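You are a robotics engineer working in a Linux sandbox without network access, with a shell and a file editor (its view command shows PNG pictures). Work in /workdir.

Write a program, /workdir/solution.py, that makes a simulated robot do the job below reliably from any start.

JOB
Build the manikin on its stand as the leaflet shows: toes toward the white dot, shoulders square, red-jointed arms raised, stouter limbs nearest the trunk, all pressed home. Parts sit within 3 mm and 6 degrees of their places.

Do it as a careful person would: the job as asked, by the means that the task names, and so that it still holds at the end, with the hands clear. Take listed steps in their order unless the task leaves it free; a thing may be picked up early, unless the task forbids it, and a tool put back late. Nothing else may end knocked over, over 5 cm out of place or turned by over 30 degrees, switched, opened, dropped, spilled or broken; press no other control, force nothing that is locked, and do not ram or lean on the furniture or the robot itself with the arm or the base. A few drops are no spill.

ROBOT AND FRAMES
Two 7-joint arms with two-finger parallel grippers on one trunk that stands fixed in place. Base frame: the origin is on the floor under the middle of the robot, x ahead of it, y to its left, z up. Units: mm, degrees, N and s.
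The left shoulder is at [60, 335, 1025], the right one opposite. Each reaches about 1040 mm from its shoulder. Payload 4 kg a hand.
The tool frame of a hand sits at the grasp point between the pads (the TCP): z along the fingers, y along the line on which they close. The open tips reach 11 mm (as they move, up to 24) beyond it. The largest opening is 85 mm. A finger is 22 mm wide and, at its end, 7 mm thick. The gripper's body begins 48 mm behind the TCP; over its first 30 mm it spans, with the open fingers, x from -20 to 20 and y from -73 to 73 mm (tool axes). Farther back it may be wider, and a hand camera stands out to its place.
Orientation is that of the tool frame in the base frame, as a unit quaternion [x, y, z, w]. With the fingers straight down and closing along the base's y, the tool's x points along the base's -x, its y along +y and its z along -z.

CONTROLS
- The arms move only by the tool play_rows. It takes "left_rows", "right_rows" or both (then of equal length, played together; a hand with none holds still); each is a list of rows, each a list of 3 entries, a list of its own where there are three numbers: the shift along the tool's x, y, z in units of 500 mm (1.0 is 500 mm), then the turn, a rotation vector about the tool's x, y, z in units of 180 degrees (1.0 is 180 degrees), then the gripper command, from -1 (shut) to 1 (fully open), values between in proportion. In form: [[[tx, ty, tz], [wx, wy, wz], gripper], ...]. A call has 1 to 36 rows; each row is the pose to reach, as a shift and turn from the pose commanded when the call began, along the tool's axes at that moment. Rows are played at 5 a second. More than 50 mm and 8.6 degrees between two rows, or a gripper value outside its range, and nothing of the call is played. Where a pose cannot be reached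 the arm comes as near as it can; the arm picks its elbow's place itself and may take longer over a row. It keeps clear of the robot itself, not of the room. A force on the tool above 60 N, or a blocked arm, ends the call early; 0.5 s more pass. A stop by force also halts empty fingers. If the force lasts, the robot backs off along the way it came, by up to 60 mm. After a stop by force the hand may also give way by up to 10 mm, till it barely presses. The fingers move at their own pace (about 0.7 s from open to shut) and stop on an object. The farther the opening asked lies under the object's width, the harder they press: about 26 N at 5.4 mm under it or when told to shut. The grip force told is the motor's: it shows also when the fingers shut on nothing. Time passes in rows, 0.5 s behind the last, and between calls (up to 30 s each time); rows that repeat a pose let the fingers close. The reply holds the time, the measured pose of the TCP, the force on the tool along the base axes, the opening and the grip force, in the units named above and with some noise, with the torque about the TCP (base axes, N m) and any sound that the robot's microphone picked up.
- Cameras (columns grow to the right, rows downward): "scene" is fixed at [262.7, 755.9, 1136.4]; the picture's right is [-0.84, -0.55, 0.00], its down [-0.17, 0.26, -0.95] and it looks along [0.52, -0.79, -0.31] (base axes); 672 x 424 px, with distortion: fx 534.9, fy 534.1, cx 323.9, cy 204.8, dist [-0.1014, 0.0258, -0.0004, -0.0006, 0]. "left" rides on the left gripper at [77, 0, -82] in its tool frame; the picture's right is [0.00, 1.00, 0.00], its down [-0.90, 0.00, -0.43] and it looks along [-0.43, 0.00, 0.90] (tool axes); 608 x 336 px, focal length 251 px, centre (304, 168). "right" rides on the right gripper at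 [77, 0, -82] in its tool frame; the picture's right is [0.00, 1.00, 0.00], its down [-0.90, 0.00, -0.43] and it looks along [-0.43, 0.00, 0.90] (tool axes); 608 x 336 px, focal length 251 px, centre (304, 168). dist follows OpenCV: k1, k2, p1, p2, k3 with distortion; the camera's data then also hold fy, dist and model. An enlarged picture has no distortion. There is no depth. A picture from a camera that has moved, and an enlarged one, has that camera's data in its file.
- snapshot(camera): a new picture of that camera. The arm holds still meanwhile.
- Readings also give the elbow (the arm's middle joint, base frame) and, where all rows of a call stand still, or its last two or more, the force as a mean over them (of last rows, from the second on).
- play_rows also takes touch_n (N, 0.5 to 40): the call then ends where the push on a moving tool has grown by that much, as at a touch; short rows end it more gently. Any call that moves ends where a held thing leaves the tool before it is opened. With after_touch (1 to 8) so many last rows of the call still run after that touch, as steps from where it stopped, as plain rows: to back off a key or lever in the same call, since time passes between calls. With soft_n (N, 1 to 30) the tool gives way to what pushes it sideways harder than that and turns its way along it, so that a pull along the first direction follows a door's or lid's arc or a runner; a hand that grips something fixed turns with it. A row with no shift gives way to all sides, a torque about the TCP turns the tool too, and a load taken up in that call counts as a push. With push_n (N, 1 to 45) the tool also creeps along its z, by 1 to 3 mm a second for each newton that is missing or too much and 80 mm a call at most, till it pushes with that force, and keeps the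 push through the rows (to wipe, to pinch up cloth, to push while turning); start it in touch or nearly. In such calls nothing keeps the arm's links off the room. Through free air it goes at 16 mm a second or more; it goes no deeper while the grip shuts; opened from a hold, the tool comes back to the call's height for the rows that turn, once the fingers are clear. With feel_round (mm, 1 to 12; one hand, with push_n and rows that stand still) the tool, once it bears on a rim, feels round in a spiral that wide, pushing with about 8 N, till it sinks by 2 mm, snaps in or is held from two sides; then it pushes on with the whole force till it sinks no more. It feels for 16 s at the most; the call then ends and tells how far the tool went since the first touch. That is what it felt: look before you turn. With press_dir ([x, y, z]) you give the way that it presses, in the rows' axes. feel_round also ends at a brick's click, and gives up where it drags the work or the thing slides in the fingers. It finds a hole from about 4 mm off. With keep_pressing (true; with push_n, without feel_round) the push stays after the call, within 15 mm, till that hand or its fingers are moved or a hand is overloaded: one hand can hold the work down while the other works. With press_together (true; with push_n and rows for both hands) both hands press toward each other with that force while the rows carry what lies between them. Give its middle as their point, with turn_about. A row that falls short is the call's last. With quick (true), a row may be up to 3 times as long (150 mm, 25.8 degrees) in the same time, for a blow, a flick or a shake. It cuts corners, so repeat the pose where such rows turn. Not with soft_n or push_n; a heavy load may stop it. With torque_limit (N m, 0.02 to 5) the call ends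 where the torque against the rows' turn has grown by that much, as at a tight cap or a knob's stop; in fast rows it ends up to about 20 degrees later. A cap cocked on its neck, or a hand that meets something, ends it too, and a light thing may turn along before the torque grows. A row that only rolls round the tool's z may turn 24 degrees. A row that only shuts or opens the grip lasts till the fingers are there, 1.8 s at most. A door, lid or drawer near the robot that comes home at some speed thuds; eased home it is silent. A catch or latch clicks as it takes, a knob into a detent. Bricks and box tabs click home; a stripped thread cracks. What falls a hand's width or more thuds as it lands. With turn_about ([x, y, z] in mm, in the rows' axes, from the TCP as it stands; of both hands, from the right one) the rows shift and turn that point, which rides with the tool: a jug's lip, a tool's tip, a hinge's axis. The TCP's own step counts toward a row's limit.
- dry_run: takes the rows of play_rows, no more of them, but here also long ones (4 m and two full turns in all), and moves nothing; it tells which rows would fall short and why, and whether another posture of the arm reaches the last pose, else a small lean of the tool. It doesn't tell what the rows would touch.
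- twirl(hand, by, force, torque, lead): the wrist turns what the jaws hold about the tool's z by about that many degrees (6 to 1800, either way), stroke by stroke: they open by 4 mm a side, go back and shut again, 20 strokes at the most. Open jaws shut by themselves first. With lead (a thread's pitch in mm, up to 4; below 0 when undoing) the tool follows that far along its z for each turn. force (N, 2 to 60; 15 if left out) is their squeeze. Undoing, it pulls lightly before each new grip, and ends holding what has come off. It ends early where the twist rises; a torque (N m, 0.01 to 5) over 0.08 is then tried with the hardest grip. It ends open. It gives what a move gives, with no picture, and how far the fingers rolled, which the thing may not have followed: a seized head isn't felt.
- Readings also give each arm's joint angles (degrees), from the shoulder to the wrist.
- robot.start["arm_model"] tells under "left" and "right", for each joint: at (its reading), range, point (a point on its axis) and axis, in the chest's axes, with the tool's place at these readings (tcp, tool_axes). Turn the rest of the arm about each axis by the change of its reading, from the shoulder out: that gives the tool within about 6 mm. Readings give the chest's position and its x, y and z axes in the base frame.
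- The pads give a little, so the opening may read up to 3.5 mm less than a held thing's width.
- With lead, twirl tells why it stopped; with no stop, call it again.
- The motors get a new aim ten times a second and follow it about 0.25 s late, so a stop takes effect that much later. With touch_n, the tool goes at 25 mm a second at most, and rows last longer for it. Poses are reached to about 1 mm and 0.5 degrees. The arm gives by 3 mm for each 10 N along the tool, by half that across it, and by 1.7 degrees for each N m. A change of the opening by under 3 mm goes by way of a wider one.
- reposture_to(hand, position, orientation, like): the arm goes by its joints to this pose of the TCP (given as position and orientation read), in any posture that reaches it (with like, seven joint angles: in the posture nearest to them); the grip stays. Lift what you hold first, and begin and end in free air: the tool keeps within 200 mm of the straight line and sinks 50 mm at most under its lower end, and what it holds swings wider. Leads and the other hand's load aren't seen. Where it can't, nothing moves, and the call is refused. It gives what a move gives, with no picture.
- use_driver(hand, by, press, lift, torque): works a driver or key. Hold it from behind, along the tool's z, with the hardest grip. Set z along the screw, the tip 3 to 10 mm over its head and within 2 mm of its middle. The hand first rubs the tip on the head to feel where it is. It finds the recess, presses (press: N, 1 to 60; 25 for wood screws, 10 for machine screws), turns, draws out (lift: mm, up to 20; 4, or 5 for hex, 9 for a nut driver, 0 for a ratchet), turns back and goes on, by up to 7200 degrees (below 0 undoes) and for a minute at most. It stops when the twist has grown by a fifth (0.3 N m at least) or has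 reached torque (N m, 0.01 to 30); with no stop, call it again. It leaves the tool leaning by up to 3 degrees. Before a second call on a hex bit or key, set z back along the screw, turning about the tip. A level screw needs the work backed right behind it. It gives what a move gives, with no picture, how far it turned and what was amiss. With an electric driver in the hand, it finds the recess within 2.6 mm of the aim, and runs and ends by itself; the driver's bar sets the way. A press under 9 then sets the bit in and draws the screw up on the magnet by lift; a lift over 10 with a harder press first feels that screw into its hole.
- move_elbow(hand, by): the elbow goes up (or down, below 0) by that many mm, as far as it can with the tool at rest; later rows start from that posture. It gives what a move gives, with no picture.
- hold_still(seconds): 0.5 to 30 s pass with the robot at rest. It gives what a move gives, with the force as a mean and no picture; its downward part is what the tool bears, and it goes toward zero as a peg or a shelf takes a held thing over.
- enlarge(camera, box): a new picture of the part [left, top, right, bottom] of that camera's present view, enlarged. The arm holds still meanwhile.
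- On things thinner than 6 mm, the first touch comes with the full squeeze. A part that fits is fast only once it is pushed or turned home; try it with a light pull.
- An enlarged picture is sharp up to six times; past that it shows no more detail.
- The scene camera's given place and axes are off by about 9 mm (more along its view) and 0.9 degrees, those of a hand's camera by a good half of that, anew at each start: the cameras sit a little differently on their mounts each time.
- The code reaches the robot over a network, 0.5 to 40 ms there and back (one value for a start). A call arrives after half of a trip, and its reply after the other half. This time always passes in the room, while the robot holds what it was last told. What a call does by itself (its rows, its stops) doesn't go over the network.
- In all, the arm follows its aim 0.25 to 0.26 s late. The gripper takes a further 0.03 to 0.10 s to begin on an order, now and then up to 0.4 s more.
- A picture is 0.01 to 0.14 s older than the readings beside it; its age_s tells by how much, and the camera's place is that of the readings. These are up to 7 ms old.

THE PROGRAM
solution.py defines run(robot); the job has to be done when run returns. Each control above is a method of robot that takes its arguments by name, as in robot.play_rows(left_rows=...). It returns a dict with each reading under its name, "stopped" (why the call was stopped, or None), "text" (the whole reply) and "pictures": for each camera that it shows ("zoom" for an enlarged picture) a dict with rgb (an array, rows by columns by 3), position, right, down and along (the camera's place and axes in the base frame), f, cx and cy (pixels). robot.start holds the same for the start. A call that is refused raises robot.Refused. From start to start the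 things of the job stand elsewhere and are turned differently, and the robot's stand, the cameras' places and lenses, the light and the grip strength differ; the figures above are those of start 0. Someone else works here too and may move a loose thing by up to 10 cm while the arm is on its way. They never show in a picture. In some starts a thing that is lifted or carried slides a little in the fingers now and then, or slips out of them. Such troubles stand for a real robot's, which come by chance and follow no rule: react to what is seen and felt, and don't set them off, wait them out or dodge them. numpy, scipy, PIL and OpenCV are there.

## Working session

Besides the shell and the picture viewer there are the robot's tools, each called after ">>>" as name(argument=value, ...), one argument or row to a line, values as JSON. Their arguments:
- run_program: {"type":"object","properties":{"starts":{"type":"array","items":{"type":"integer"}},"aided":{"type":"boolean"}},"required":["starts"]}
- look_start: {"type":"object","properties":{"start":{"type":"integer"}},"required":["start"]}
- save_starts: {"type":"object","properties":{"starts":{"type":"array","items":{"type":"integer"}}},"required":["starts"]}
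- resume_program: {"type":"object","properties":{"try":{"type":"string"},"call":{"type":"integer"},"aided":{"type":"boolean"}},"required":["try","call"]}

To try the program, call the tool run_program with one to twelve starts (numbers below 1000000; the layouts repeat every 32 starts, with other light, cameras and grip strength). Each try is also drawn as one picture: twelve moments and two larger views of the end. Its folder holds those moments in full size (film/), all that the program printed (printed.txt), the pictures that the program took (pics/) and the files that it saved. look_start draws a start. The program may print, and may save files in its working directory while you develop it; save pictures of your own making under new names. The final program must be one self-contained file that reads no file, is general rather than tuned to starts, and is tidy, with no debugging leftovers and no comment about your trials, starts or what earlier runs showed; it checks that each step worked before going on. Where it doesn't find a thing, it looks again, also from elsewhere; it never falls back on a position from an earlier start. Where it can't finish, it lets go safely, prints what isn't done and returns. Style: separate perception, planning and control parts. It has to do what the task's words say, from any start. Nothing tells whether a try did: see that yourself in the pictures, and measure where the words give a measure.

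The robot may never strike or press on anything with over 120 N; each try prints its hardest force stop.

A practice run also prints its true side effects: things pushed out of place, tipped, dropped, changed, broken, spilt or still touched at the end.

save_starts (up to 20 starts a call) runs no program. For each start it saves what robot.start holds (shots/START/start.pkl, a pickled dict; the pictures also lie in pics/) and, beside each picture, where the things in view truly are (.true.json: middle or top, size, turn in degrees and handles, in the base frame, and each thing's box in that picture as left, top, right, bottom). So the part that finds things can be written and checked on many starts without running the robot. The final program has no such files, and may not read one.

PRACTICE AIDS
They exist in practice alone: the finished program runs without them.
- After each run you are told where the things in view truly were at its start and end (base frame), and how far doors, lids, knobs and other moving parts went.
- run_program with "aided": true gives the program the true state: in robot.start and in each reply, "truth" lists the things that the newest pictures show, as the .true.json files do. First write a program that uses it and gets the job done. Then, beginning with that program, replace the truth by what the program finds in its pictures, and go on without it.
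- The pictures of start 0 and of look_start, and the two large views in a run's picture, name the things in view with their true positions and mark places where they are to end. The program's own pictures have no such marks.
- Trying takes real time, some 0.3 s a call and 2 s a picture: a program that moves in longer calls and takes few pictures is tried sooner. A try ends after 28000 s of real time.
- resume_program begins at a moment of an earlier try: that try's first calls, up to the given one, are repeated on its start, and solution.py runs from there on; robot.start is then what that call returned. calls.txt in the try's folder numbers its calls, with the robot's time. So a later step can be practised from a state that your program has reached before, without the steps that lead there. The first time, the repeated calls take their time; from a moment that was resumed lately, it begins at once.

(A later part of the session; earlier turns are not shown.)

```bash
cd /workdir && cat src/5_control.py dbg.py mk.sh exp.sh
```

```text
# ========================================================================= control

class Setback(Exception):
    """A step did not work; looking again and trying anew may help."""


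class Arm:
    """One arm with its gripper and camera."""

    def __init__(self, robot, name):
        self.robot, self.name, self.reading = robot, name, robot.start
        chest = frame(np.transpose(robot.start["chest axes"]), robot.start["chest position"])
        self.joints = Joints(robot.start["arm_model"][name], chest, SIDES[name])
        self.reach = Reach(SIDES[name], self.joints.points[1])
        self.mount, self.bias = Mount(), np.zeros(3)
        self.opening, self.held, self.snapped = 85.0, None, False

    # ----- readings

    def call(self, control, **arguments):
        try:
            return getattr(self.robot, control)(**arguments)
        except self.robot.Refused as refusal:
            raise Setback(f"the {self.name} arm refused: {refusal}")

    def note(self, reading):
        """Takes in the reply to a move, and gives why that was stopped, if it was."""
        self.reading = reading
        self.snapped |= bool(re.search("^heard.*snap", reading["text"], re.MULTILINE))
        if self.held and (self.width < 3 or "left the tool" in (reading["stopped"] or "")):
            lost, self.held = self.held, None
            raise Setback(f"the {lost.kind.name} slipped out of the fingers")
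        return reading["stopped"]

    def read(self, what):
        return np.array(self.reading[f"{self.name}_{what}"], float)

    @property
    def pose(self):
        """The tool's pose in the frame in which the cameras measure."""
        return frame(Rotation.from_quat(self.read("orientation")).as_matrix(), self.read("position") + self.bias)

    @property
    def width(self):
        return float(self.read("gripper_width"))

    @property
    def force(self):
        return self.read("mean force" if f"{self.name}_mean force" in self.reading else "contact_force")

    @property
    def load(self):
        """The held part where it is now."""
        return Body(self.held.kind, self.pose @ self.held.pose)

    # ----- moves

    def rows(self, poses):
        steps = [step_of(inverse(self.pose) @ pose) for pose in poses]
        command = float(np.clip(self.opening / 42.5 - 1, -1, 1))
        return {f"{self.name}_rows": [[(step[:3] / 500).tolist(), (step[3:] / 180).tolist(), command] for step in steps]}

    def play(self, poses, **options):
        return self.note(self.call("play_rows", **self.rows(poses), **options))

    def can_follow(self, way):
        verdict = self.call("dry_run", **self.rows(way))["text"]
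        return all(float(mm) < 3 and float(degrees) < 2 for mm, degrees in re.findall(r"short by ([\d.]+) mm and ([\d.]+)", verdict))

    def follow(self, way, step=35.0, **options):
        """Moves along the waypoints; gives why it was stopped, if it was."""
        poses = [pose for a, b in zip([self.pose] + way, way) for pose in between(a, b, step, 7)]
        while poses:
            batch, poses = poses[:18], poses[18:]
            stopped = self.play(batch + batch[-1:] * (1 if poses else 2), **options)
            if stopped:
                return stopped
        return None

    def go(self, *way, step=35.0):
        """Moves along the waypoints through free air, and makes sure that it has arrived."""
        for way in (list(way), [way[-1]], [way[-1]]):
            stopped = self.follow(way, step)
            if stopped:
                raise Setback(f"the {self.name} arm was {stopped}")
            miss = step_of(inverse(self.pose) @ way[-1])
            if np.linalg.norm(miss[:3]) < 3 and np.linalg.norm(miss[3:]) < 2:
                return
        raise Setback(f"the {self.name} arm does not reach its pose")

    def nudge(self, offset):
        """A short shift in the base frame, from the pose last commanded."""
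        poses = between(self.pose, shift(offset) @ self.pose, 1.5)
        self.play(poses + poses[-1:] * 2)

    def settle(self, pose, within):
        """Nudges the tool, whose joints move by small jumps, till it is that near the pose: ahead, along the jaws and up."""
        axes = np.array([np.cross(pose[:3, 1], UP), pose[:3, 1], UP])
        for _ in range(5):
            miss = pose[:3, 3] - self.pose[:3, 3]
            if np.linalg.norm(axes @ miss / within) < 1:
                return
            self.nudge(0.6 * miss)

    def reposture(self, pose, like):
        """Goes to a pose by the joints, into the posture nearest to those angles."""
        self.note(self.call("reposture_to", hand=self.name, position=(pose[:3, 3] - self.bias).tolist(),
                            orientation=Rotation.from_matrix(pose[:3, :3]).as_quat().tolist(), like=like.tolist()))

    def set_fingers(self, opening):
        self.opening = float(np.clip(opening, 0, 85))
        self.play([self.pose] * 3)

    def grip(self, kind, grasp):
        self.set_fingers(0)
        if abs(self.width - grasp.width + 1) > 3.5:
            self.set_fingers(grasp.width + OPEN_TO_PICK)
            raise Setback(f"the fingers missed the {kind.name}")
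        self.held = Body(kind, inverse(grasp.tool))

    def let_go(self):
        self.held = None
        self.set_fingers(self.width + OPEN_TO_RELEASE)

    def withdraw(self):
        self.go(*[self.pose @ shift(0, 0, -distance) for distance in (3, 8, 16, 30, 60)])

    def ease(self, rest, down):
        """Gives way to what pushes the tool sideways, while going down by so much; gives the force then."""
        self.nudge(0.17 * (self.force - rest) * (1, 1, 0) - down * UP)
        return self.force - rest

    def unload(self, rest):
        """Backs off until the tool barely presses."""
        for _ in range(8):
            force = self.force - rest
            if force[2] < 2.5 and np.linalg.norm(force[:2]) < 1.5:
                return
            self.ease(rest, -np.clip(0.7 * (force[2] - 1.5), 0, 5))

    # ----- pictures

    def take_in(self, picture):
        view = View(picture, self.mount)
        self.bias = view.tool[:3, 3] - self.read("position")
        return view

    def snapshot(self):
        return self.take_in(self.call("snapshot", camera=self.name)["pictures"][self.name])

    def zoom(self, points, margin=12.0):
        """An enlarged picture of those of the points that are in view, with a margin in mm; None if there are none."""
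        whole = self.robot.start["pictures"][self.name]
        size = np.array(whole["rgb"].shape[1::-1])
        seen = apply(inverse(self.pose @ CAMERA_MOUNT @ pose_of(self.mount.step)), np.atleast_2d(points))
        seen = seen[seen[:, 2] > 30]
        pixels = np.array([whole["cx"], whole["cy"]]) + whole["f"] * seen[:, :2] / seen[:, 2:]
        pixels = pixels[((pixels > 0) & (pixels < size)).all(1)]
        if not len(pixels):
            return None
        share = np.clip(((np.ptp(pixels, axis=0) + 2 * margin * whole["f"] / seen[:, 2].mean()) / size).max(), 1 / 6, 1)
        corner = np.clip((pixels.min(0) + pixels.max(0) - share * size) / 2, 0, size * (1 - share))
        box = np.r_[corner, corner + share * size].round().astype(int).tolist()
        return self.take_in(self.call("enlarge", camera=self.name, box=box)["pictures"]["zoom"])


class Insertion:
    """Puts the held part on its pin by feel.  seat is the tool's pose with the part home."""

    def __init__(self, arm, seat):
        self.arm, self.seat, self.rest, self.home = arm, seat, arm.force, False
        self.pin_length, self.snaps = (15, False) if arm.held.kind is HIP else (8, True)

    @property
    def offset(self):
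        return self.arm.pose[:3, 3] - self.seat[:3, 3]

    @property
    def on_pin(self):
        return self.home or self.offset[2] < self.pin_length - 2

    def press(self):
        """Presses down, giving way sideways, till the part is home or goes no farther; gives whether it is on the pin."""
        arm = self.arm
        for _ in range(14):
            if self.offset[2] > 3 and (arm.force - self.rest)[2] < 1:
                arm.follow([shift((-0.5 - self.offset[2]) * UP) @ arm.pose], step=1.5, touch_n=4)
            down = self.offset[2] < 1.5 and arm.snapped
            push = arm.ease(self.rest, 0.0 if down else np.clip(0.4 * (arm.force - self.rest)[2], 1.5, 3))[2]
            self.home = arm.snapped if self.snaps else self.offset[2] < 1.5 and push > 6
            print("   ", self.offset, (arm.force - self.rest).round(1), arm.width, arm.snapped)
            if self.home and self.offset[2] < 1.5 or push > (10 if self.on_pin else 5):
                break
            if self.offset[2] < -5:
                raise Setback(f"the {arm.held.kind.name} meets no pin")
        on_pin = self.on_pin
        arm.unload(self.rest)
        return on_pin

    def find_pin(self):
        """Lowers the part; while it lands on its rim, hops to where the pin most likely is.  Gives whether it went on."""
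        aims = np.mgrid[-3:3.1:0.25, -3:3.1:0.25].reshape(2, -1).T
        chance = (1 + (aims ** 2).sum(1) / 2) ** -3

        def catches(offsets):
            return 1 / (1 + (np.linalg.norm(offsets, axis=-1) / 1.1) ** 4)

        height = self.pin_length + 1.7
        for _ in range(4):
            above = shift(aims[np.argmax(catches(aims[:, None] - aims) @ chance)], height) @ self.seat
            self.arm.go(at_height(self.arm.pose, above[2, 3]), above, step=3)
            self.arm.settle(above, (0.5, 0.5, 1.2))
            print("  above", above[:3, 3] - self.seat[:3, 3], self.offset)
            if self.press():
                return True
            chance *= 1 - 0.9 * catches(aims - self.offset[:2])
            height = max(height, self.offset[2] + 2)
        return False




# ---- development only
import pickle as _pk, time as _tm, traceback as _tb, sys as _sys, os as _os
np.set_printoptions(precision=2, suppress=True, linewidth=170)
_fit, _run, _N = fit, run, [0]
_LOG = open('log.txt', 'w', buffering=1)
_print = print
def print(*a, **k):
    _print(*a, file=_LOG, **k)
    if str(a[0]).startswith(('SETBACK', 'Not done', 'The man')): _print(*a)
def _draw(view, b, others, txt):
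    im = np.clip(view.rgb, 0, 255).astype(np.uint8).copy()
    o = trace(b, view, others)
    if len(o.points):
        px = view.project(apply(b.pose, o.points)); off, ok = view.edges(px, o.normals, 3); ok &= abs(off) < 2
        for p, k in zip(px, ok): cv2.circle(im, tuple((p * 16).astype(int).tolist()), 12, (0, 255, 0) if k else (255, 0, 255), -1, cv2.LINE_AA, 4)
    cv2.putText(im, txt, (4, 14), 0, .5, (255, 255, 0), 1, cv2.LINE_AA)
    return im
def fit(body, views, spread, others=(), about=None, wide=True):
    f = _fit(body, views, spread, others, about, wide)
    who = _sys._getframe(1).f_code.co_name
    if who not in ('identify', 'find_stand'):
        _N[0] += 1
        A = shift(body.centre) if about is None else about
        print(f'  fit{_N[0]} {who} {body.kind.name}', step_of(inverse(A) @ f.body.pose @ inverse(body.pose) @ A), '%.2f' % f.support, [(len(h), int(100 * h.mean())) for h in f.hits], 'at', f.body.pose[:3, 3], 'tilt %.1f' % angle_between(f.body.pose[:3, 2], UP))
        if views: cv2.imwrite(f'fit{_N[0]:03}.jpg', np.hstack([_draw(v, f.body, others, f'{_N[0]} {who} {body.kind.name}') for v in views])[..., ::-1])
        _pk.dump((body.kind.name, body.pose, [v._pic for v in views], [v.mount for v in views and []], [(v.mount.step, v.mount.offset) for v in views], spread, about, wide, [(o.kind.name, o.pose, o.kind.points if o.kind.name == 'fingers' else None) for o in others]), open(f'fit{_N[0]:03}.pkl', 'wb'))
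    return f
_vinit = View.__init__
def _vi(s, picture, mount):
    _vinit(s, picture, mount); s._pic = picture
View.__init__ = _vi
_note = Arm.note
def _n(s, r):
    ex = [x for x in r['text'].split('\n') if x and not x.startswith(('stop', 'left_', 'right_', 'chest', 'time_s', 'left joints', 'right joints'))]
    if ex or r['stopped']: print('   >>', s.name, r['time_s'], _sys._getframe(2).f_code.co_name, (r['stopped'] or '')[:70], ex)
    return _note(s, r)
Arm.note = _n
_ps = plan_step
def plan_step(*a, **k):
    m, i = r = _ps(*a, **k)
    if m:
        t, l = m.taken @ m.grasp.tool, m.left @ m.grasp.tool
        print(f'PLAN {m.part.kind.name} {m.hand} at {m.part.centre.round()} az {bearing(t[:3,2]):.0f} {bearing(l[:3,2]):.0f} lean {angle_between(t[:3,2],-UP):.0f} {angle_between(l[:3,2],-UP):.0f} w {m.grasp.width:.1f} cost {m.grasp.cost:.1f} {m.cost:.1f}')
    else: print('PLAN none')
    return r
_pr = plan_relay
def plan_relay(*a):
    m = _pr(*a)
    if m:
        t, l = m.taken @ m.grasp.tool, m.left @ m.grasp.tool
        print(f'RELAY {m.part.kind.name} {m.hand} at {m.part.centre.round()} to {m.left[:3,3].round()} az {bearing(t[:3,2]):.0f} {bearing(l[:3,2]):.0f} lean {angle_between(t[:3,2],-UP):.0f} {angle_between(l[:3,2],-UP):.0f} cost {m.cost:.1f}')
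    return m
_rp = Arm.reposture
def _r2(s, pose, like):
    print('  reposture', s.name, s.read('joint angles').round(), like.round()); _rp(s, pose, like)
Arm.reposture = _r2
_cf = Arm.can_follow
def _c2(s, way):
    ok = _cf(s, way)
    if not ok: print('  cannot', s.name, s.read('joint angles').round(), len(way), s.robot.dry_run(**s.rows(way))['text'][:260])
    return ok
Arm.can_follow = _c2
_cal = calibrate
def calibrate(s, m):
    r = _cal(s, m); print('CAL', len(s), step_of(r[0].pose), round(r[1], 2), m[0].step, m[1].step, m[1].offset); return r
_id = identify
def identify(v, p, *a):
    sc, b = r = _id(v, p, *a); print('  id', p.spot.round(), round(sc, 2), b and (b.kind.name, bool(b.upright), b.centre.round())); return r
_sf = Arm.set_fingers
def _s(s, o):
    _sf(s, o); print('  fingers', s.name, round(o, 1), s.width, s.read('grip_force'), s.force, s.read('joint angles').round(), s.reading['time_s'])
Arm.set_fingers = _s
_CALLS = [0]
class _R:
    def __init__(s, r): s._r = r; s.start = r.start; s.Refused = r.Refused
    def __getattr__(s, n):
        f = getattr(s._r, n)
        def g(**k):
            _CALLS[0] += 1
            return f(**k)
        return g
_KINDS = {k.name: k for k in PARTS + [STAND] + [v for v in list(globals().values()) if isinstance(v, Kind)]}
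class _P(_pk.Pickler):
    def persistent_id(s, o):
        if isinstance(o, Kind) and _KINDS.get(o.name) is o: return ('K', o.name)
        if isinstance(o, _R): return ('R', 0)
        if isinstance(o, type) and globals().get(o.__name__) is o: return ('C', o.__name__)
        if isinstance(o, (Kind, Piece, Body, Ground, Mount, Arm, Builder, Reach, Joints, Workplace, Figure)): 
            if id(o) not in s.seen:
                s.seen[id(o)] = o; return ('N', id(o), type(o).__name__, o.__dict__)
            return ('O', id(o))
class _U(_pk.Unpickler):
    def persistent_load(s, p):
        if p[0] == 'K': return _KINDS[p[1]]
        if p[0] == 'R': return s.robot
        if p[0] == 'C': return globals()[p[1]]
        o = s.seen.setdefault(p[1], None)
        if o is None: o = s.seen[p[1]] = object.__new__(globals()[p[2]])
        if p[0] == 'N': o.__dict__.update(p[3])
        return o
def _save(b):
    with open(f'state{_CALLS[0]:04}.pkl', 'wb') as f:
        p = _P(f); p.seen = {}; p.dump((b, {k: {**v, 'rgb': v['rgb'][:, :, :1] * 0} for k, v in b.work.arms['left'].robot.start['pictures'].items() if k != 'scene'}))
    print('STATE', _CALLS[0], len(b.work.figure.parts))
def _load(name, robot):
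    u = _U(open(name, 'rb')); u.seen = {}; u.robot = robot
    return u.load()
_ap = Builder.add_part
def _a(s, *a):
    _save(s); return _ap(s, *a)
Builder.add_part = _a
def run(robot):
    robot = _R(robot); t0 = _tm.time()
    try:
        if robot.start['time_s'] > 1:
            name = open('/workdir/resume.txt').read().strip()
            b, pics = _load(name, robot); _CALLS[0] = int(name[-8:-4])
            robot.start['pictures'] = pics
            for a in b.work.arms.values(): a.reading = robot.start
            b.build(); b.finish()
        else: _run(robot)
    except Exception: print(_tb.format_exc()); _print(_tb.format_exc()[-150:])
    print('REAL', round(_tm.time() - t0), 'CPU', round(_tm.process_time()))
cd /workdir; cat src/[1-8]*.py > solution.py; [ "$1" = final ] || cat dbg.py >> solution.py; python -c "import solution"
# usage: sh exp.sh statefile < body   (body of function exp(b, robot))
cd /workdir; echo $1 > resume.txt; cat src/[1-8]*.py dbg.py > solution.py
( echo; echo "def _exp(b):"; echo "    L, R = b.work.arms['left'], b.work.arms['right']; robot = L.robot"; sed 's/^/    /'; echo "Builder.build = _exp; Builder.finish = lambda s: 0" ) >> solution.py
python -c "import solution"
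```

```bash
cd /workdir && cat src/6_job.py
```

```text
# ============================================================================= job

# For the left hand: heading, lean, distance, the stand's angles above and aside in the picture, and roll.
CALIBRATION_VIEWS = [(-26, 40, 290, 0, 0, 0), (-20, 62, 260, 0, 0, 0), (-50, 45, 220, -5, 0, 0), (-26, 45, 230, 0, 0, 45),
                     (-26, 45, 230, 0, 0, -45), (10, 36, 200, -5, 0, 0), (-25, 50, 300, 13, 34, 0)]
# For the left hand, where it looks over the table from: x, y, height above the table, heading and lean.
LOOKOUTS = [(540, 300, 160, -10, 52), (590, 170, 170, -25, 48), (730, 250, 180, -45, 50), (600, 420, 190, 5, 45)]
PATIENCE = 6


class Workplace:
    """The arms, and what they have seen of the things on the table."""

    def __init__(self, robot):
        self.arms = {name: Arm(robot, name) for name in SIDES}
        self.figure, self.ground, self.loose = None, None, []

    @property
    def bodies(self):
        return self.figure.bodies + self.loose

    @property
    def hands(self):
        arms = self.arms.values()
        return [fingers(arm.pose, arm.width) for arm in arms] + [arm.load for arm in arms if arm.held]

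    def other(self, arm):
        return next(other for other in self.arms.values() if other is not arm)

    def look(self, points, margin=12.0):
        return [view for view in (arm.zoom(points, margin) for arm in self.arms.values()) if view]

    def travel(self, arm, pose, *onward):
        """Takes a clear way to the pose, in a posture in which the arm can go on through the onward poses."""
        def way_to(goal):
            return route(arm.reach, arm.pose, goal, arm.width if arm.held else arm.opening, self.bodies, self.ground, arm.held)

        way = way_to(pose)
        if not arm.can_follow(way + list(onward)):
            retreat = way_to(arm.reach.staging(arm.pose, self.ground.table))
            arm.follow(retreat if arm.can_follow(retreat) else way_to(at_height(arm.pose, self.ground.table + 200)))
            for like in arm.joints.postures([pose, *onward][-1]):
                arm.reposture(arm.reach.staging(pose, self.ground.table), like)
                way = way_to(pose)
                if arm.can_follow(way + list(onward)):
                    break
            else:
                raise Setback(f"the {arm.name} arm finds no posture for its way")
        arm.go(*way)

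    def lookout(self, arm, index, table):
        x, y, height, heading, lean = LOOKOUTS[index]
        return shift(x, y * arm.reach.side, table + height) @ leaning(heading * arm.reach.side, lean)

    def sight_stand(self, arm, table):
        """Looks at the stand from all round; gives the views in which it was found, each with the stand as seen."""
        side, sightings = arm.reach.side, []
        spots = (spot_stand(looking.snapshot(), table) for looking in (arm, self.other(arm)))
        middle = next((spot for spot in spots if spot is not None), None)
        for heading, lean, distance, above, aside, roll in CALIBRATION_VIEWS if middle is not None else ():
            pose = looking_at(middle, heading * side, lean, distance, above, aside * side, roll)
            if arm.can_follow([pose]):
                arm.go(pose)
                view = arm.zoom(middle + STAND_RADIUS * np.array([[1, 0, 0], [-1, 0, 0], [0, 1, 0], [0, -1, 0]]), 22)
                found = find_stand(view, middle, self.hands)
                if not found.good:
                    break
                sightings.append((view, found.body))
        arm.go(self.lookout(arm, 0, table))
        return sightings

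    def set_up(self):
        """Measures the cameras' mounts and the table's height on the stand."""
        for arm in self.arms.values():
            pose = self.lookout(arm, 0, USUAL_TABLE_HEIGHT)
            arm.reposture(pose, arm.joints.postures(pose)[0])
        sightings = [self.sight_stand(arm, USUAL_TABLE_HEIGHT) for arm in self.arms.values()]
        if min(map(len, sightings)) < 5:
            raise Setback("the stand was not seen from all round")
        mounts = [arm.mount for arm in self.arms.values()]
        stand, misfit = calibrate(sightings[0] + sightings[1], mounts)
        if misfit > 1.5:
            for arm in self.arms.values():
                arm.mount = Mount()
            raise Setback("the views of the stand disagree")
        self.figure, self.ground = Figure(stand), Ground(stand.pose[2, 3] - STAND_HEIGHT, stand)

    def find_figure(self):
        """Finds the stand, with what is built on it, where it was or anywhere else; gives whether it did."""
        whole = joined(self.figure.bodies)
        guesses = [whole.pose]
        for arm in self.arms.values():
            middle = spot_stand(arm.snapshot(), self.ground.table)
            view = None if middle is None else arm.zoom(middle, 80)
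            if view:
                pose = levelled(find_stand(view, middle, self.hands).body.pose)
                pose[2, 3] = whole.pose[2, 3]
                if all(abs(step_of(inverse(guess) @ pose)).max() > 3 for guess in guesses):
                    guesses.append(pose)
        bodies = [Body(whole.kind, pose) for pose in guesses]
        found = max((fit(body, self.look(body.points), [2, 2, 0, 0, 0, 2], self.hands) for body in bodies), key=lambda found: found.support)
        if found.good:
            self.figure.move(levelled(found.body.pose) @ inverse(whole.pose))
        return found.good

    def wanted(self):
        """How many parts of each kind the figure lacks that are neither seen nor held; below zero where there are too many."""
        wanted = Counter({kind: len(places) for kind, places in self.figure.open_steps()})
        wanted.subtract(body.kind for body in self.loose + [arm.held for arm in self.arms.values() if arm.held])
        return wanted

    def scan(self, arm, kinds):
        """Adds the parts of these kinds that the arm sees from where it is."""
        hands, wide = self.hands, arm.snapshot()
        spots = [patch.spot for patch in patches(wide, self.ground, self.bodies + hands)
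                 if 555 < patch.spot[0] < 900 and -90 < patch.spot[1] * arm.reach.side < 580]
        while spots:
            first = min(spots, key=lambda spot: abs(spot[1]))
            group = [spot for spot in spots if abs(spot[0] - first[0]) < 50 and abs(spot[1] - first[1]) < 130]
            spots = [spot for spot in spots if not any(spot is member for member in group)]
            view = arm.zoom(group, 42)
            for patch in patches(view, self.ground, self.bodies + hands) if view else ():
                if patch.whole and min(np.linalg.norm(patch.spot - spot) for spot in group) < 20:
                    score, body = identify(view, patch, kinds, self.ground, self.bodies + hands)
                    if score > 1.5:
                        self.loose.append(body)

    def survey(self):
        """Looks at everything anew, from as many places as it takes to find the figure and all the parts that it lacks."""
        found = False
        for index in range(len(LOOKOUTS)):
            for arm in self.arms.values():
                self.travel(arm, self.lookout(arm, index, self.ground.table))
            if not found:
                found, self.loose = self.find_figure(), []
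            if index == 0:
                mats = [mat for arm in self.arms.values() for mat in find_mats(arm.snapshot(), self.ground.table)
                        if mat.centre[1] * arm.reach.side > 0]
                self.ground.mats = mats if len(mats) >= len(self.ground.mats) else self.ground.mats
            for arm in self.arms.values() if found else ():
                self.scan(arm, list(+self.wanted()) if index else PARTS)
            if found and not +self.wanted():
                break
        if not found:
            raise Setback("the stand is not to be seen")
        if not self.ground.pegs:
            self.ground.pegs = [Body(PEG, body.pose) for body in self.loose if body.upright]

    def watch(self, arm, point, busy=()):
        arm.opening = 0 if arm.held else 20
        self.travel(arm, watching_pose(arm.reach, point, self.ground.table, busy))


class Builder:
    """Builds the figure part by part."""

    def __init__(self, robot):
        self.work = Workplace(robot)
        self.unpressed, self.retried = set(), False

    def see_loose(self, arm, part):
        """Measures a loose part's pose anew."""
        work, kind = self.work, part.kind
        view = arm.zoom(part.points)
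        spread = [2, 2, 0.1, 0, 0, 3 * (kind.period > 0)] if part.upright else [2, 2, 0.5, 3, 3, 5]
        others = [body for body in work.bodies if body is not part] + work.hands
        found = fit(part, [view] if view else [], spread, others)
        if not found.good:
            raise Setback(f"the {kind.name} is not where it was")
        part.pose = found.body.pose

    def pick(self, arm, move):
        part, grasp = move.part, move.grasp
        part.pose, arm.opening = move.taken, grasp.width + OPEN_TO_PICK
        for distance in (110, BACK_OFF):
            self.work.travel(arm, part.pose @ grasp.tool @ shift(0, 0, -distance), part.pose @ grasp.tool)
            self.see_loose(arm, part)
        tool = part.pose @ grasp.tool
        arm.go(*[tool @ shift(0, 0, -distance) for distance in (35, 20, 5, 0)])
        arm.settle(tool, (1, 0.4, 1))
        arm.grip(part.kind, grasp)
        self.work.loose.remove(part)
        self.retried = False
        arm.go(shift(25 * UP) @ arm.pose, step=10)

    def see_bearers(self, view, place):
        """Measures where the figure stands, by what is to bear the part."""
        figure = self.work.figure
        bearers = figure.bearers(place)
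        whole, others = joined(bearers), [body for body in figure.bodies if body not in bearers] + self.work.hands
        found = fit(whole, [view] if view else [], [0.8, 0.8, 0.1, 0, 0, 0], others, wide=figure.stand not in bearers)
        if not found.good:
            raise Setback("the figure is not where it was")
        figure.move(shift((found.body.centre - whole.centre) * (1, 1, 0)))

    def see_held(self, arm, views):
        """Measures how the part lies in the fingers; it may have slid far."""
        load = arm.load
        jaws, spin = arm.pose[:3, 1], load.kind.period > 0
        ahead = unit(np.cross(jaws, load.pose[:3, 2]))
        about = frame(np.column_stack([ahead, jaws, np.cross(ahead, jaws)]), apply(load.pose, (0, *GRIP_POINTS[load.kind][0])))
        others = self.work.figure.bodies + self.work.hands[:2]
        found = None
        for spread in ([1, 0.5, 1, 3, 1, 1.5 * spin], [2.5, 0.7, 2.5, 4, 5, 3 * spin], [5, 1, 5, 4, 14, 8 * spin]):
            looser = fit(load, views, spread, others, about)
            if found is None or looser.support > found.support + 0.06:
                found = looser
            if found.support > 0.87:
                break
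        if not found.good:
            raise Setback(f"the {load.kind.name} is not seen in the fingers")
        arm.held = Body(load.kind, inverse(arm.pose) @ found.body.pose)

    def aim(self, arm, place):
        """Measures the pin and the held part against each other, with the arm's own camera and the other one's."""
        figure, watcher = self.work.figure, self.work.other(arm)
        seat, bearers = figure.seat(place)[:3, 3], figure.bearers(place)
        points = np.vstack([arm.load.points, seat - 25 * UP, seat + 10 * UP])
        own, aside = arm.zoom(points), watcher.zoom(points)
        self.see_bearers(own, place)
        others = [body for body in figure.bodies if body not in bearers] + self.work.hands
        self.see_held(arm, [own, aside] if aside and register(aside, joined(bearers), others) else [own])

    def mount(self, arm, place, goal):
        """Brings the held part to its place, where its pose is to be about goal, and presses it home."""
        work, kind = self.work, arm.held.kind
        figure, grasp = work.figure, Grasp(inverse(arm.held.pose), arm.width, 0)
        spin = frame((inverse(figure.seat(place)) @ goal)[:3, :3])
        lift = (21 if kind is HIP else 14) * UP

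        def at_seat():
            return figure.seat(place) @ spin @ inverse(arm.held.pose)

        back = -unit(at_seat()[:3, 2] * (1, 1, 0))
        work.travel(arm, shift(lift + 110 * back + 30 * UP) @ at_seat(), at_seat())
        self.see_bearers(work.other(arm).zoom([goal[:3, 3] - 25 * UP, goal[:3, 3] + 10 * UP], 25), place)
        arm.snapped = False
        for _ in range(3):
            work.travel(arm, shift(lift + STAND_OFF * back) @ at_seat())
            self.aim(arm, place)
            if clearance(at_seat(), gripper_boxes(arm.width), figure.bodies, work.ground) < -0.5:
                raise Setback(f"the {kind.name} has slid too far in the fingers")
            arm.go(shift(lift) @ at_seat(), step=15)
            insertion = Insertion(arm, at_seat())
            if insertion.find_pin():
                break
            arm.go(shift(lift) @ at_seat(), step=5)
        else:
            raise Setback(f"the {kind.name} does not find its pin")

        part = figure.parts[place] = Body(kind, figure.seat(place) @ spin)
        self.unpressed.add(place)
        arm.let_go()
        for _ in range(2):
            if not (insertion.home or arm.snapped):
                # A part that is askew in the fingers binds.  Let go, it rights itself on the pin.
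                tool = part.pose @ grasp.tool
                arm.go(shift(0.7 * UP) @ tool, step=2)
                arm.grip(kind, grasp)
                insertion = Insertion(arm, tool)
                insertion.press()
                arm.let_go()
        if insertion.home or arm.snapped:
            self.unpressed.remove(place)
        arm.withdraw()
        found = self.see_mounted(part, work.look(part.points))
        miss = step_of(inverse(part.pose) @ found.body.pose)
        print("  DEV", kind.name, miss)
        if not found.good or np.linalg.norm(miss[:3]) > 3:
            raise Setback(f"the {kind.name} is not seen at its place")
        if kind is not HIP:
            part.pose = part.pose @ turn("z", miss[5])

    def see_mounted(self, part, views):
        others = [body for body in self.work.figure.bodies if body is not part] + self.work.hands
        return fit(part, views, [0.8, 0.8, 1.2, 0.3, 0.3, 2 * (part.kind.period > 0)], others)

    def inspect(self):
        """Looks the figure over, and strikes off the parts that are not at their places."""
        work, figure = self.work, self.work.figure
        for arm in work.arms.values():
            work.watch(arm, np.mean([part.centre for part in figure.parts.values()], 0) + 30 * UP)
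        for kind in PARTS:
            parts = {place: part for place, part in figure.parts.items() if part.kind is kind}
            views = work.look(np.vstack([part.points for part in parts.values()])) if parts else []
            for place, part in parts.items():
                found = self.see_mounted(part, views)
                if not figure.bearers(place) or found.hits and found.support < 0.4:
                    del figure.parts[place]
                    self.unpressed.discard(place)

    def set_down(self, arm, pose):
        """Lowers the held part till it touches, at about that pose, and lets go."""
        tool = pose @ inverse(arm.held.pose)
        self.work.travel(arm, shift(30 * UP) @ tool, tool)
        rest = arm.force
        arm.follow([shift(-10 * UP) @ tool], step=2.5, touch_n=1.5)
        arm.unload(rest)
        arm.let_go()
        arm.set_fingers(arm.opening + 4)
        arm.withdraw()

    def put_away(self, arm):
        """Sets the held part down on free ground: upright if that can be done."""
        work, kind = self.work, arm.held.kind
        grasp, spot = Grasp(inverse(arm.held.pose), arm.width, 0), free_spot(arm.reach.side, work.bodies, work.ground)
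        poses = (plan_leaving(arm.reach, grasp, kind.set_down(held, spot) @ alike(kind), work.bodies, work.ground)[1]
                 for held, _ in ways_to_set_down(kind))
        hanging = kind.set_down(leaning(0, 30) @ frame(arm.held.pose[:3, :3]), spot)
        self.set_down(arm, next((pose for pose in poses if pose is not None), hanging))

    def carry_on(self, arm, places):
        """Mounts the part that the arm still holds after a setback, or else puts it away."""
        work, kind = self.work, arm.held.kind
        grasp = Grasp(inverse(arm.held.pose), arm.width, 0)
        options = [(*plan_leaving(arm.reach, grasp, work.figure.seat(place) @ alike(kind), work.bodies, work.ground), place)
                   for place in places]
        _, goal, place = min(options, key=lambda option: option[0], default=(0, None, None))
        if goal is None or self.retried:
            self.put_away(arm)
            raise Setback(f"the {kind.name} was put down to be taken anew")
        self.retried = True
        self.prepare(arm, [goal @ grasp.tool], goal)
        self.mount(arm, place, goal)

    def prepare(self, arm, tools, goal):
        """Sends the other arm to watch the goal from where it is in the way of none of the tool's poses."""
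        arm.reach.shunned += tools
        busy = [tool @ shift(0, 0, -distance) for tool in tools for distance in (0, 110)]
        self.work.watch(self.work.other(arm), goal[:3, 3] + 15 * UP, busy)

    def add_part(self, kind, places):
        work = self.work
        for arm in work.arms.values():
            if arm.held:
                return self.carry_on(arm, places if arm.held.kind is kind else [])
        parts = [body for body in work.loose if body.kind is kind]
        if not parts:
            raise Setback(f"no {kind.name} is to be seen")
        reaches, seats = {name: arm.reach for name, arm in work.arms.items()}, [work.figure.seat(place) for place in places]
        move, index = plan_step(reaches, parts, seats, work.bodies, work.ground)
        move = move or plan_relay(reaches, parts[0], seats, work.bodies, work.ground)
        if move is None:
            raise Setback(f"no {kind.name} can be taken")
        arm = work.arms[move.hand]
        self.prepare(arm, [move.taken @ move.grasp.tool, move.left @ move.grasp.tool], seats[index or 0])
        self.pick(arm, move)
        if index is None:
            self.set_down(arm, move.left)
            raise Setback(f"the {kind.name} was laid out for a better grasp")
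        self.mount(arm, places[index], move.left)

    def back_off(self):
        """Takes the hands out of the work after a setback."""
        for arm in self.work.arms.values():
            if arm.pose[0, 3] > 560:
                away = shift(20 * UP) @ arm.pose if arm.held else arm.pose @ shift(0, 0, -40)
                arm.follow([away], step=8)

    def take_stock(self):
        if self.work.figure is None:
            self.work.set_up()
        self.back_off()
        self.work.survey()
        if self.work.figure.parts:
            self.inspect()

    def build(self):
        """Adds part after part.  After a setback, and at the end, it looks at everything anew."""
        setbacks = 0
        for _ in range(5 * PATIENCE):
            try:
                self.take_stock()
                if not self.work.figure.open_steps():
                    return
                while self.work.figure.open_steps():
                    self.add_part(*self.work.figure.open_steps()[0])
                    setbacks = 0
                    for arm in self.work.arms.values():
                        arm.reach.shunned = []
            except Setback as setback:
                print("SETBACK", setback)
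                setbacks += 1
                if setbacks > PATIENCE:
                    return

    def finish(self):
        """Lets go of what is held, takes the hands clear, and tells what isn't done."""
        work = self.work
        if work.figure is None:
            print("Not done: the stand was not found.")
            return
        faults = [f"a {kind.name} is not mounted" for kind, places in work.figure.open_steps() for _ in places]
        faults += [f"a {work.figure.parts[place].kind.name} is not pressed home" for place in self.unpressed]
        for arm in work.arms.values():
            try:
                if arm.held:
                    self.put_away(arm)
                work.travel(arm, work.lookout(arm, 0, work.ground.table + 60))
            except Setback as setback:
                faults.append(str(setback))
        print("Not done: " + "; ".join(faults) + "." if faults else "The manikin is built.")


def run(robot):
    builder = Builder(robot)
    builder.build()
    builder.finish()
```

```bash
cd /workdir && ls runs | tail -15; grep -n "SETBACK\|>>" runs/029_start7/log.txt | cut -c1-170 | tail -60; ls runs/029_start7/pics | grep png | tail -60 | tr '\n' ' '
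```

```text
025_start6
026_start2
026_start6
027_start2
028_start0
029_start10
029_start11
029_start2
029_start3
029_start4
029_start5
029_start6
029_start7
029_start8
029_start9
31:   >> left 142.7 follow  ['heard: snap']
46:   >> right 179.1 follow stopped in row 9 (right hand): the force on the tool changed by as muc ['heard: snap']
61:   >> left 213.3 follow  ['heard: snap']
76:   >> right 249.8 follow stopped in row 6 (right hand): the force on the tool changed by as muc []
79:   >> right 254.2 follow stopped in row 5 (right hand): the force on the tool changed by as muc ['heard: snap']
94:   >> left 295.0 follow  ['heard: snap']
109:   >> right 336.7 follow stopped in row 6 (right hand): the force on the tool changed by as muc ['heard: pop, pop']
111:   >> right 340.0 follow  ['heard: snap, snap']
126:   >> left 378.4 follow stopped in row 5 (left hand): the force on the tool changed by as much []
147:   >> left 430.1 follow  ['heard: snap']
162:   >> right 465.2 follow  ['heard: snap']
177:   >> right 507.2 follow stopped in row 7 (right hand): the force on the tool changed by as muc []
182:   >> right 513.9 nudge  ['heard: snap']
197:   >> left 557.8 follow  ['heard: snap']
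212:   >> right 598.3 nudge  ['heard: snap']
222:   >> right 622.2 follow stopped in row 9 (right hand): the held thing left the tool; the comma []
223:SETBACK the forearm slipped out of the fingers
256:   >> left 703.7 follow  ['heard: snap']
262:SETBACK no forearm is to be seen
284:SETBACK no forearm is to be seen
306:SETBACK no forearm is to be seen
329:SETBACK no forearm is to be seen
351:SETBACK no forearm is to be seen
373:SETBACK no forearm is to be seen
395:SETBACK no forearm is to be seen
901_zoom.png 906_left.png 907_right.png 908_zoom.png 913_left.png 914_right.png 915_zoom.png 920_zoom.png 921_zoom.png 922_zoom.png 923_zoom.png 924_zoom.png 925_zoom.png 926_zoom.png 927_zoom.png 928_zoom.png 929_zoom.png 930_zoom.png 931_zoom.png 932_zoom.png 933_zoom.png 934_zoom.png 935_zoom.png 943_left.png 944_zoom.png 945_right.png 946_zoom.png 947_zoom.png 948_zoom.png 949_left.png 950_right.png 951_left.png 952_zoom.png 953_zoom.png 954_right.png 955_zoom.png 960_left.png 961_zoom.png 962_right.png 963_zoom.png 969_left.png 970_right.png 971_zoom.png 977_left.png 978_right.png 979_zoom.png 986_zoom.png 987_zoom.png 988_zoom.png 989_zoom.png 990_zoom.png 991_zoom.png 992_zoom.png 993_zoom.png 994_zoom.png 995_zoom.png 996_zoom.png 997_zoom.png 998_zoom.png 999_zoom.png 
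```

```bash
cd /workdir && cat dev.py t7.py t8.py tile.py
```

```text
import glob,pickle,time,sys
exec(''.join(open(f).read() for f in sorted(glob.glob('/workdir/src/[1-8]*.py'))))
np.set_printoptions(precision=2,suppress=True,linewidth=190)
def draw(view,bodies,others=(),col=(0,255,0)):
    im=np.clip(view.rgb,0,255).astype(np.uint8).copy()
    for b in bodies:
        o=trace(b,view,[x for x in list(others)+list(bodies) if x is not b])
        if not len(o.points): continue
        px=view.project(apply(b.pose,o.points)); off,ok=view.edges(px,o.normals,3); ok&=abs(off)<2
        for p,k in zip(px,ok): cv2.circle(im,tuple((p*16).astype(int).tolist()),12,col if k else (255,0,255),-1,cv2.LINE_AA,4)
    return im
def sheet(T,cols,name='v/a.png',scale=1):
    T=list(T)+[T[0]*0]*(-len(T)%cols)
    im=np.vstack([np.hstack(T[i:i+cols]) for i in range(0,len(T),cols)])
    cv2.imwrite(name,cv2.resize(im,None,fx=scale,fy=scale,interpolation=cv2.INTER_AREA)[...,::-1])
import sys, pickle, glob, re
from solution import *
import solution as S
np.set_printoptions(precision=2, suppress=True, linewidth=170)
KINDS = {k.name: k for k in PARTS + [STAND]}
def load(f):
    name, pose, pics, _, mounts, spread, about, wide, others = pickle.load(open(f, 'rb'))
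    views = [View(p, Mount(*m)) for p, m in zip(pics, mounts)]
    oth = []
    for n, p, pts in others:
        if n == 'fingers': oth.append(Body(Kind('fingers', 360, *[Piece('black', q) for q in pts.reshape(-1, 8, 3)]), p))
        elif n in KINDS: oth.append(Body(KINDS[n], p))
    return Body(KINDS[name], pose), views, oth, about
def draw(view, b, others, txt):
    im = np.clip(view.rgb, 0, 255).astype(np.uint8).copy()
    o = trace(b, view, others)
    if len(o.points):
        px = view.project(apply(b.pose, o.points)); off, ok = view.edges(px, o.normals, 3); ok &= abs(off) < 2
        for p, k in zip(px, ok): cv2.circle(im, tuple((p * 16).astype(int).tolist()), 12, (0, 255, 0) if k else (255, 0, 255), -1, cv2.LINE_AA, 4)
    cv2.putText(im, txt, (4, 14), 0, .5, (255, 255, 0), 1, cv2.LINE_AA)
    return im
def firsts(run):
    prev = False
    for l in open(run + '/log.txt'):
        if l.startswith('PLAN'): prev = True; hand = 'L' if ' left ' in l else 'R'
        m = re.match(r'  fit(\d+) see_held', l)
        if m and prev: prev = False; yield f'{run}/fit{int(m[1]):03}.pkl', hand
if __name__ == '__main__':
  for run in sys.argv[1:]:
    for f, hand in firsts(run):
        b, views, oth, about = load(f)
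        r = fit(b, views, [1, 0.8, 1, 4, 1.5, 1.5 * (b.kind.period > 0)], oth, about)
        T = views[0].tool; ax = r.body.pose[:3, 2]; jaws = T[:3, 1]
        g = apply(inverse(T) @ r.body.pose, (0, *GRIP_POINTS[b.kind][0]))
        print(f[9:], hand, '%-10s' % b.kind.name, 'y %5.2f roll %5.1f pitch %5.1f' % (g[1], np.degrees(ax @ jaws), np.degrees(ax @ np.cross(jaws, UP))), '%.2f' % r.support, [(len(h), int(100 * h.mean())) for h in r.hits])
# offline planning for fallen parts
from dev import *
import json
K={k.name:k for k in PARTS}
def scene(s):
    t=json.load(open(f'shots/{s}/pics/000_scene.true.json')); t=t['things'] if 'things' in t else t
    st=[x for x in t if 'stand' in x['name']][0]; S=Body(STAND,shift(*st['centre'][:2],758)@turn('z',st['yaw'])@shift(0,6,0))
    loose=[Body(K[x['name'][8:]],shift(*x['centre'][:2],749)@turn('z',x['yaw'])@shift(0,7.3*('foot' in x['name']),0)) for x in t if x['name'][8:] in K]
    f=[b for b in loose if b.kind is FOOT and b.centre[1]<0]
    if f and sum(b.kind is HAND for b in loose)<2: loose.append(Body(HAND,f[0].pose@shift(50,-7.3,0)))
    mats=[]
    for sg,k in ((1,HIP),(-1,CHEST)):
        b=[b for b in loose if b.kind is k][0]; mats.append(Body(Kind('mat',180,block((-120,-80,0),(120,80,9))),b.pose@shift(0,-40,-9)))
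    return Figure(S), loose, Ground(740.,S,mats,[Body(PEG,b.pose) for b in loose])
R={n:Reach(g,np.array([60,335*g,1025.])) for n,g in SIDES.items()}
def show(m):
    a,b=m.taken@m.grasp.tool,m.left@m.grasp.tool
    return f'{m.hand[0]} az {bearing(a[:3,2]):4.0f} {bearing(b[:3,2]):4.0f} lean {angle_between(a[:3,2],-UP):3.0f} {angle_between(b[:3,2],-UP):3.0f} cam{int(b[2,0]>0)} side {np.degrees(np.arcsin(a[2,1])):3.0f} g {m.grasp.cost:.1f} c {m.cost:4.1f}'
if __name__=='__main__':
  rng=np.random.default_rng(int(sys.argv[2]))
  F,loose,G=scene(int(sys.argv[1]))
  for kind,places in F.open_steps():
    for place in places:
        ps=[p for p in loose if p.kind is kind]; p=min(ps,key=lambda p:-p.centre[1]*place[0]); loose.remove(p)
        for _ in range(int(sys.argv[3])):
            while True:
                spot=np.array([rng.uniform(620,820),rng.uniform(-300,300),0]); spot[2]=G.level(spot)
                if G.level(spot,25)==G.level(spot,-25) and all(np.linalg.norm((b.centre-spot)[:2])>28 for b in loose+G.pegs+F.bodies): break
            ri=rng.integers(1,len(kind.rests)); h=rng.uniform(-180,180)
            b=Body(kind,kind.set_down(turn('z',h)@kind.rests[ri],spot)); bodies=loose+F.bodies+[b]
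            t0=time.time(); m=plan_move(R,b,[F.seat(place)],bodies,G); t1=time.time()
            r=None if m else plan_relay(R,b,[F.seat(place)],bodies,G)
            if not m or m.cost>12: print(f'{kind.name:10} r{ri} {spot[0]:4.0f} {spot[1]:4.0f} pin->{bearing(b.pose[:3,2]):4.0f}', show(m) if m else 'RELAY '+show(r)+f' up {r.left[2,2]:.1f}' if r else 'NONE', f't {t1-t0:.0f} {time.time()-t1:.0f}', flush=True)
        F.parts[place]=Body(kind,F.seat(place))
import sys
from PIL import Image, ImageDraw
def tile(out, files, cols=2, scale=1.0):
    ims=[Image.open(f).convert('RGB') for f in files]
    ims=[i.resize((int(i.width*scale),int(i.height*scale)),Image.LANCZOS) for i in ims]
    w=max(i.width for i in ims); h=max(i.height for i in ims)
    rows=(len(ims)+cols-1)//cols
    o=Image.new('RGB',(w*cols,h*rows))
    for k,i in enumerate(ims):
        ImageDraw.Draw(i).text((3,3),files[k].split('/')[-1],fill=(255,255,0))
        o.paste(i,((k%cols)*w,(k//cols)*h))
    o.save(out)
if __name__=='__main__':
    tile(sys.argv[1],sys.argv[4:],int(sys.argv[2]),float(sys.argv[3]))
```

```bash
cd /workdir && sed -n 215,290p runs/029_start7/log.txt | cut -c1-150; cd runs/029_start7/pics; python /workdir/tile.py /workdir/v/a.png 2 1 954_right.png 955_zoom.png 962_right.png 963_zoom.png 970_right.png 971_zoom.png
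```

```text
  fit85 see_mounted upper arm [-0.65  0.02  0.28 -0.24  0.15  0.  ] 0.97 [(168, 97), (61, 95)] at [747.75 -10.84 931.19] tilt 0.3
  DEV upper arm [-0.65 -0.27  0.28 -0.27  0.06  0.  ]
STATE 502 12
PLAN forearm right at [ 684. -391.  764.] az -10 32 lean 45 45 w 11.3 cost 0.6 0.9
  fit86 see_loose forearm [-0.13  0.06  0.02 -0.    0.   -0.  ] 0.99 [(139, 98)] at [ 683.87 -391.11  748.92] tilt 0.0
  fit87 see_loose forearm [ 0.06  0.08  0.03 -0.    0.    0.  ] 0.99 [(154, 98)] at [ 683.94 -391.04  748.95] tilt 0.0
  fingers right 0 10.7 21.9 [-0.24 -0.02  0.1 ] [  8.  49.  16. 116.   7. -29. -20.] 618.3
   >> right 622.2 follow stopped in row 9 (right hand): the held thing left the tool; the comma []
SETBACK the forearm slipped out of the fingers
  fit88 <genexpr> stand [ 0.07  0.65 -0.   -0.    0.   -0.37] 0.96 [(441, 97), (324, 94)] at [757.03  14.92 757.91] tilt 0.0
  id [669. 284. 762.] 1.95 ('hand', True, array([668., 284., 762.]))
  id [679. 385. 762.] 1.94 ('forearm', True, array([677., 384., 764.]))
  id [555. 529. 762.] 0 None
  id [ 684. -241.  762.] 1.97 ('hand', True, array([ 684., -241.,  762.]))
  id [ 588. -340.  762.] 0 None
  id [557.  43. 762.] 0 None
  id [558.  77. 762.] 0 None
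  id [563.  34. 762.] 0 None
  id [ 567. -125.  762.] 0 None
  fit89 see_mounted foot [ 0.26 -0.23  0.25 -0.02  0.01 -0.36] 0.96 [(83, 98), (70, 92)] at [761.3   26.48 758.16] tilt 0.0
  fit90 see_mounted foot [ 0.03 -0.05  0.29 -0.04 -0.01 -0.08] 0.98 [(85, 96), (91, 98)] at [753.02   3.03 758.21] tilt 0.0
  fit91 see_mounted shin [ 0.36 -0.29 -0.45  0.03  0.04  0.  ] 0.94 [(96, 97), (18, 72)] at [761.41  26.48 770.46] tilt 0.1
  fit92 see_mounted shin [ 0.38 -0.21 -0.5   0.14 -0.01 -0.  ] 0.96 [(100, 97), (70, 94)] at [753.39   2.93 770.41] tilt 0.1
  fit93 see_mounted thigh [ 0.06  0.26  0.04 -0.04  0.11  0.  ] 0.97 [(97, 96)] at [761.07  27.   814.95] tilt 0.1
  fit94 see_mounted thigh [ 0.16 -0.59 -0.46  0.06 -0.12 -0.  ] 0.94 [(75, 89), (85, 97)] at [753.21   2.52 814.44] tilt 0.1
  fit95 see_mounted hip block [-0.19 -0.66 -0.   -0.01 -0.06 -1.  ] 0.99 [(88, 98), (97, 98)] at [756.86  14.26 860.91] tilt 0.1
  fit96 see_mounted waist ball [-0.32 -0.79 -0.17  0.    0.01  0.  ] 0.99 [(55, 100), (65, 98)] at [756.71  14.13 882.74] tilt 0.0
  fit97 see_mounted chest [-0.33 -0.71  0.4   0.13 -0.13  0.14] 0.99 [(154, 98), (137, 100)] at [756.74  14.26 897.31] tilt 0.2
  fit98 see_mounted head [-0.47 -0.39  0.9  -0.1   0.13 -0.  ] 0.78 [(92, 78)] at [756.52  14.5  936.81] tilt 0.2
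  fit99 see_mounted upper arm [-0.75 -0.4   0.65 -0.04  0.05  0.  ] 0.95 [(78, 94)] at [764.94  39.55 931.56] tilt 0.1
  fit100 see_mounted upper arm [-0.35 -0.78  0.14 -0.03  0.   -0.  ] 0.95 [(95, 92), (65, 98)] at [748.   -10.91 931.05] tilt 0.0
STATE 587 12
PLAN forearm left at [677. 384. 764.] az -0 -29 lean 45 45 w 11.3 cost 0.6 1.0
  fit101 see_loose forearm [ 0.01  0.32  0.02 -0.    0.   -0.  ] 0.97 [(132, 96)] at [676.76 383.9  748.93] tilt 0.0
  fit102 see_loose forearm [ 0.09 -0.23  0.03  0.    0.    0.  ] 0.96 [(157, 96)] at [676.85 383.67 748.96] tilt 0.0
  fingers left 0 11.4 21.7 [ 0.25 -0.09 -0.27] [  4.  49.  17. 118.  25. -36. -25.] 686.4
  fit103 see_bearers upper arm [-0.33 -0.7  -0.01  0.    0.    0.  ] 0.82 [(51, 82)] at [748.02 -10.81 930.9 ] tilt 0.0
  fit104 see_bearers upper arm [-0.07 -0.54  0.01  0.    0.    0.  ] 0.94 [(67, 94)] at [747.96 -11.35 930.92] tilt 0.0
  fit105 register upper arm [-0.19 -0.42 -0.26  0.    0.    0.  ] 0.88 [(40, 87)] at [747.77 -11.77 930.65] tilt 0.0
  fit106 see_held forearm [-0.97  0.28  0.76 -0.15 -0.72  0.  ] 0.94 [(61, 95), (63, 92)] at [724.89   2.31 980.63] tilt 0.7
  above [0.  0.  9.7] [0.42 0.16 9.35]
   >> left 703.7 follow  ['heard: snap']
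    [ 0.32 -0.54  0.55] [-0.   0.3  2.6] 11.4 True
  fingers left 14.9 14.6 0.1 [-0.21 -0.14  0.21] [ 11.  40. -25.  79.  38.  20. -26.] 707.3
  fit107 see_mounted forearm [ 0.34  0.03  0.35  0.22  0.17 -0.  ] 0.93 [(124, 91), (73, 95)] at [748.26 -11.26 968.26] tilt 0.3
  DEV forearm [-0.23  0.22  0.35 -0.25  0.12 -0.  ]
STATE 622 13
SETBACK no forearm is to be seen
  fit108 <genexpr> stand [ 0.56  1.15 -0.   -0.    0.    0.13] 0.95 [(440, 97), (322, 92)] at [757.2   14.84 757.91] tilt 0.0
  id [668. 284. 762.] 1.95 ('hand', True, array([668., 284., 762.]))
  id [555. 526. 762.] 0 None
  id [ 684. -241.  762.] 1.97 ('hand', True, array([ 684., -242.,  762.]))
  id [557.  49. 762.] 0 None
  id [558.  79. 762.] 0 None
  id [563.  34. 762.] 0 None
  fit109 see_mounted foot [-0.02 -0.05  0.21 -0.02  0.   -0.33] 0.99 [(80, 100), (69, 97)] at [761.17  26.6  758.12] tilt 0.0
  fit110 see_mounted foot [-0.31  0.17  0.22 -0.02 -0.02 -0.13] 0.99 [(80, 98), (89, 100)] at [752.88   3.16 758.13] tilt 0.0
  fit111 see_mounted shin [ 0.08  0.14 -0.17  0.03  0.08 -0.  ] 0.96 [(90, 97), (16, 87)] at [761.25  26.84 770.74] tilt 0.1
  fit112 see_mounted shin [ 0.17  0.08 -0.52  0.05  0.07 -0.  ] 0.96 [(94, 94), (66, 98)] at [753.34   3.11 770.38] tilt 0.1
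  fit113 see_mounted thigh [-0.02  0.4  -0.16 -0.05  0.16 -0.  ] 1.00 [(92, 100)] at [761.12  27.06 814.75] tilt 0.2
  fit114 see_mounted thigh [ 0.08 -0.22 -0.74  0.07 -0.11 -0.  ] 0.97 [(70, 94), (85, 98)] at [753.32   2.81 814.17] tilt 0.1
  fit115 see_mounted hip block [-0.16 -0.29 -0.08  0.02 -0.04 -1.15] 0.98 [(87, 100), (95, 96)] at [757.05  14.56 860.83] tilt 0.0
  fit116 see_mounted waist ball [-0.24 -0.48 -0.28 -0.    0.   -0.  ] 0.99 [(50, 100), (61, 98)] at [756.95  14.36 882.63] tilt 0.0
  fit117 see_mounted chest [-0.18 -0.53  0.35  0.13 -0.04  0.05] 0.99 [(148, 97), (121, 100)] at [757.03  14.35 897.25] tilt 0.1
  fit118 see_mounted head [-0.35 -0.05  0.87 -0.16  0.04  0.  ] 0.96 [(112, 94), (31, 100)] at [756.84  14.74 936.78] tilt 0.2
  fit119 see_mounted upper arm [-0.68  0.08  0.68  0.01  0.09  0.  ] 0.89 [(104, 89)] at [765.11  39.98 931.58] tilt 0.1
  fit120 see_mounted upper arm [-0.17 -0.67  0.05  0.01  0.14 -0.  ] 0.91 [(107, 89), (69, 92)] at [748.36 -10.88 930.96] tilt 0.1
  fit121 see_mounted forearm [0. 0. 0. 0. 0. 0.] 0.00 [] at [748.57 -10.22 967.91] tilt 0.0
STATE 690 13
SETBACK no forearm is to be seen
  fit122 <genexpr> stand [-0.21  0.   -0.   -0.    0.   -0.24] 0.96 [(439, 96), (320, 95)] at [756.98  14.82 757.91] tilt 0.0
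  id [668. 284. 762.] 1.96 ('hand', True, array([668., 284., 762.]))
  id [555. 533. 762.] 0 None
  id [ 684. -241.  762.] 1.97 ('hand', True, array([ 684., -241.,  762.]))
  id [556.  41. 762.] 0 None
  id [558.  79. 762.] 0 None
```

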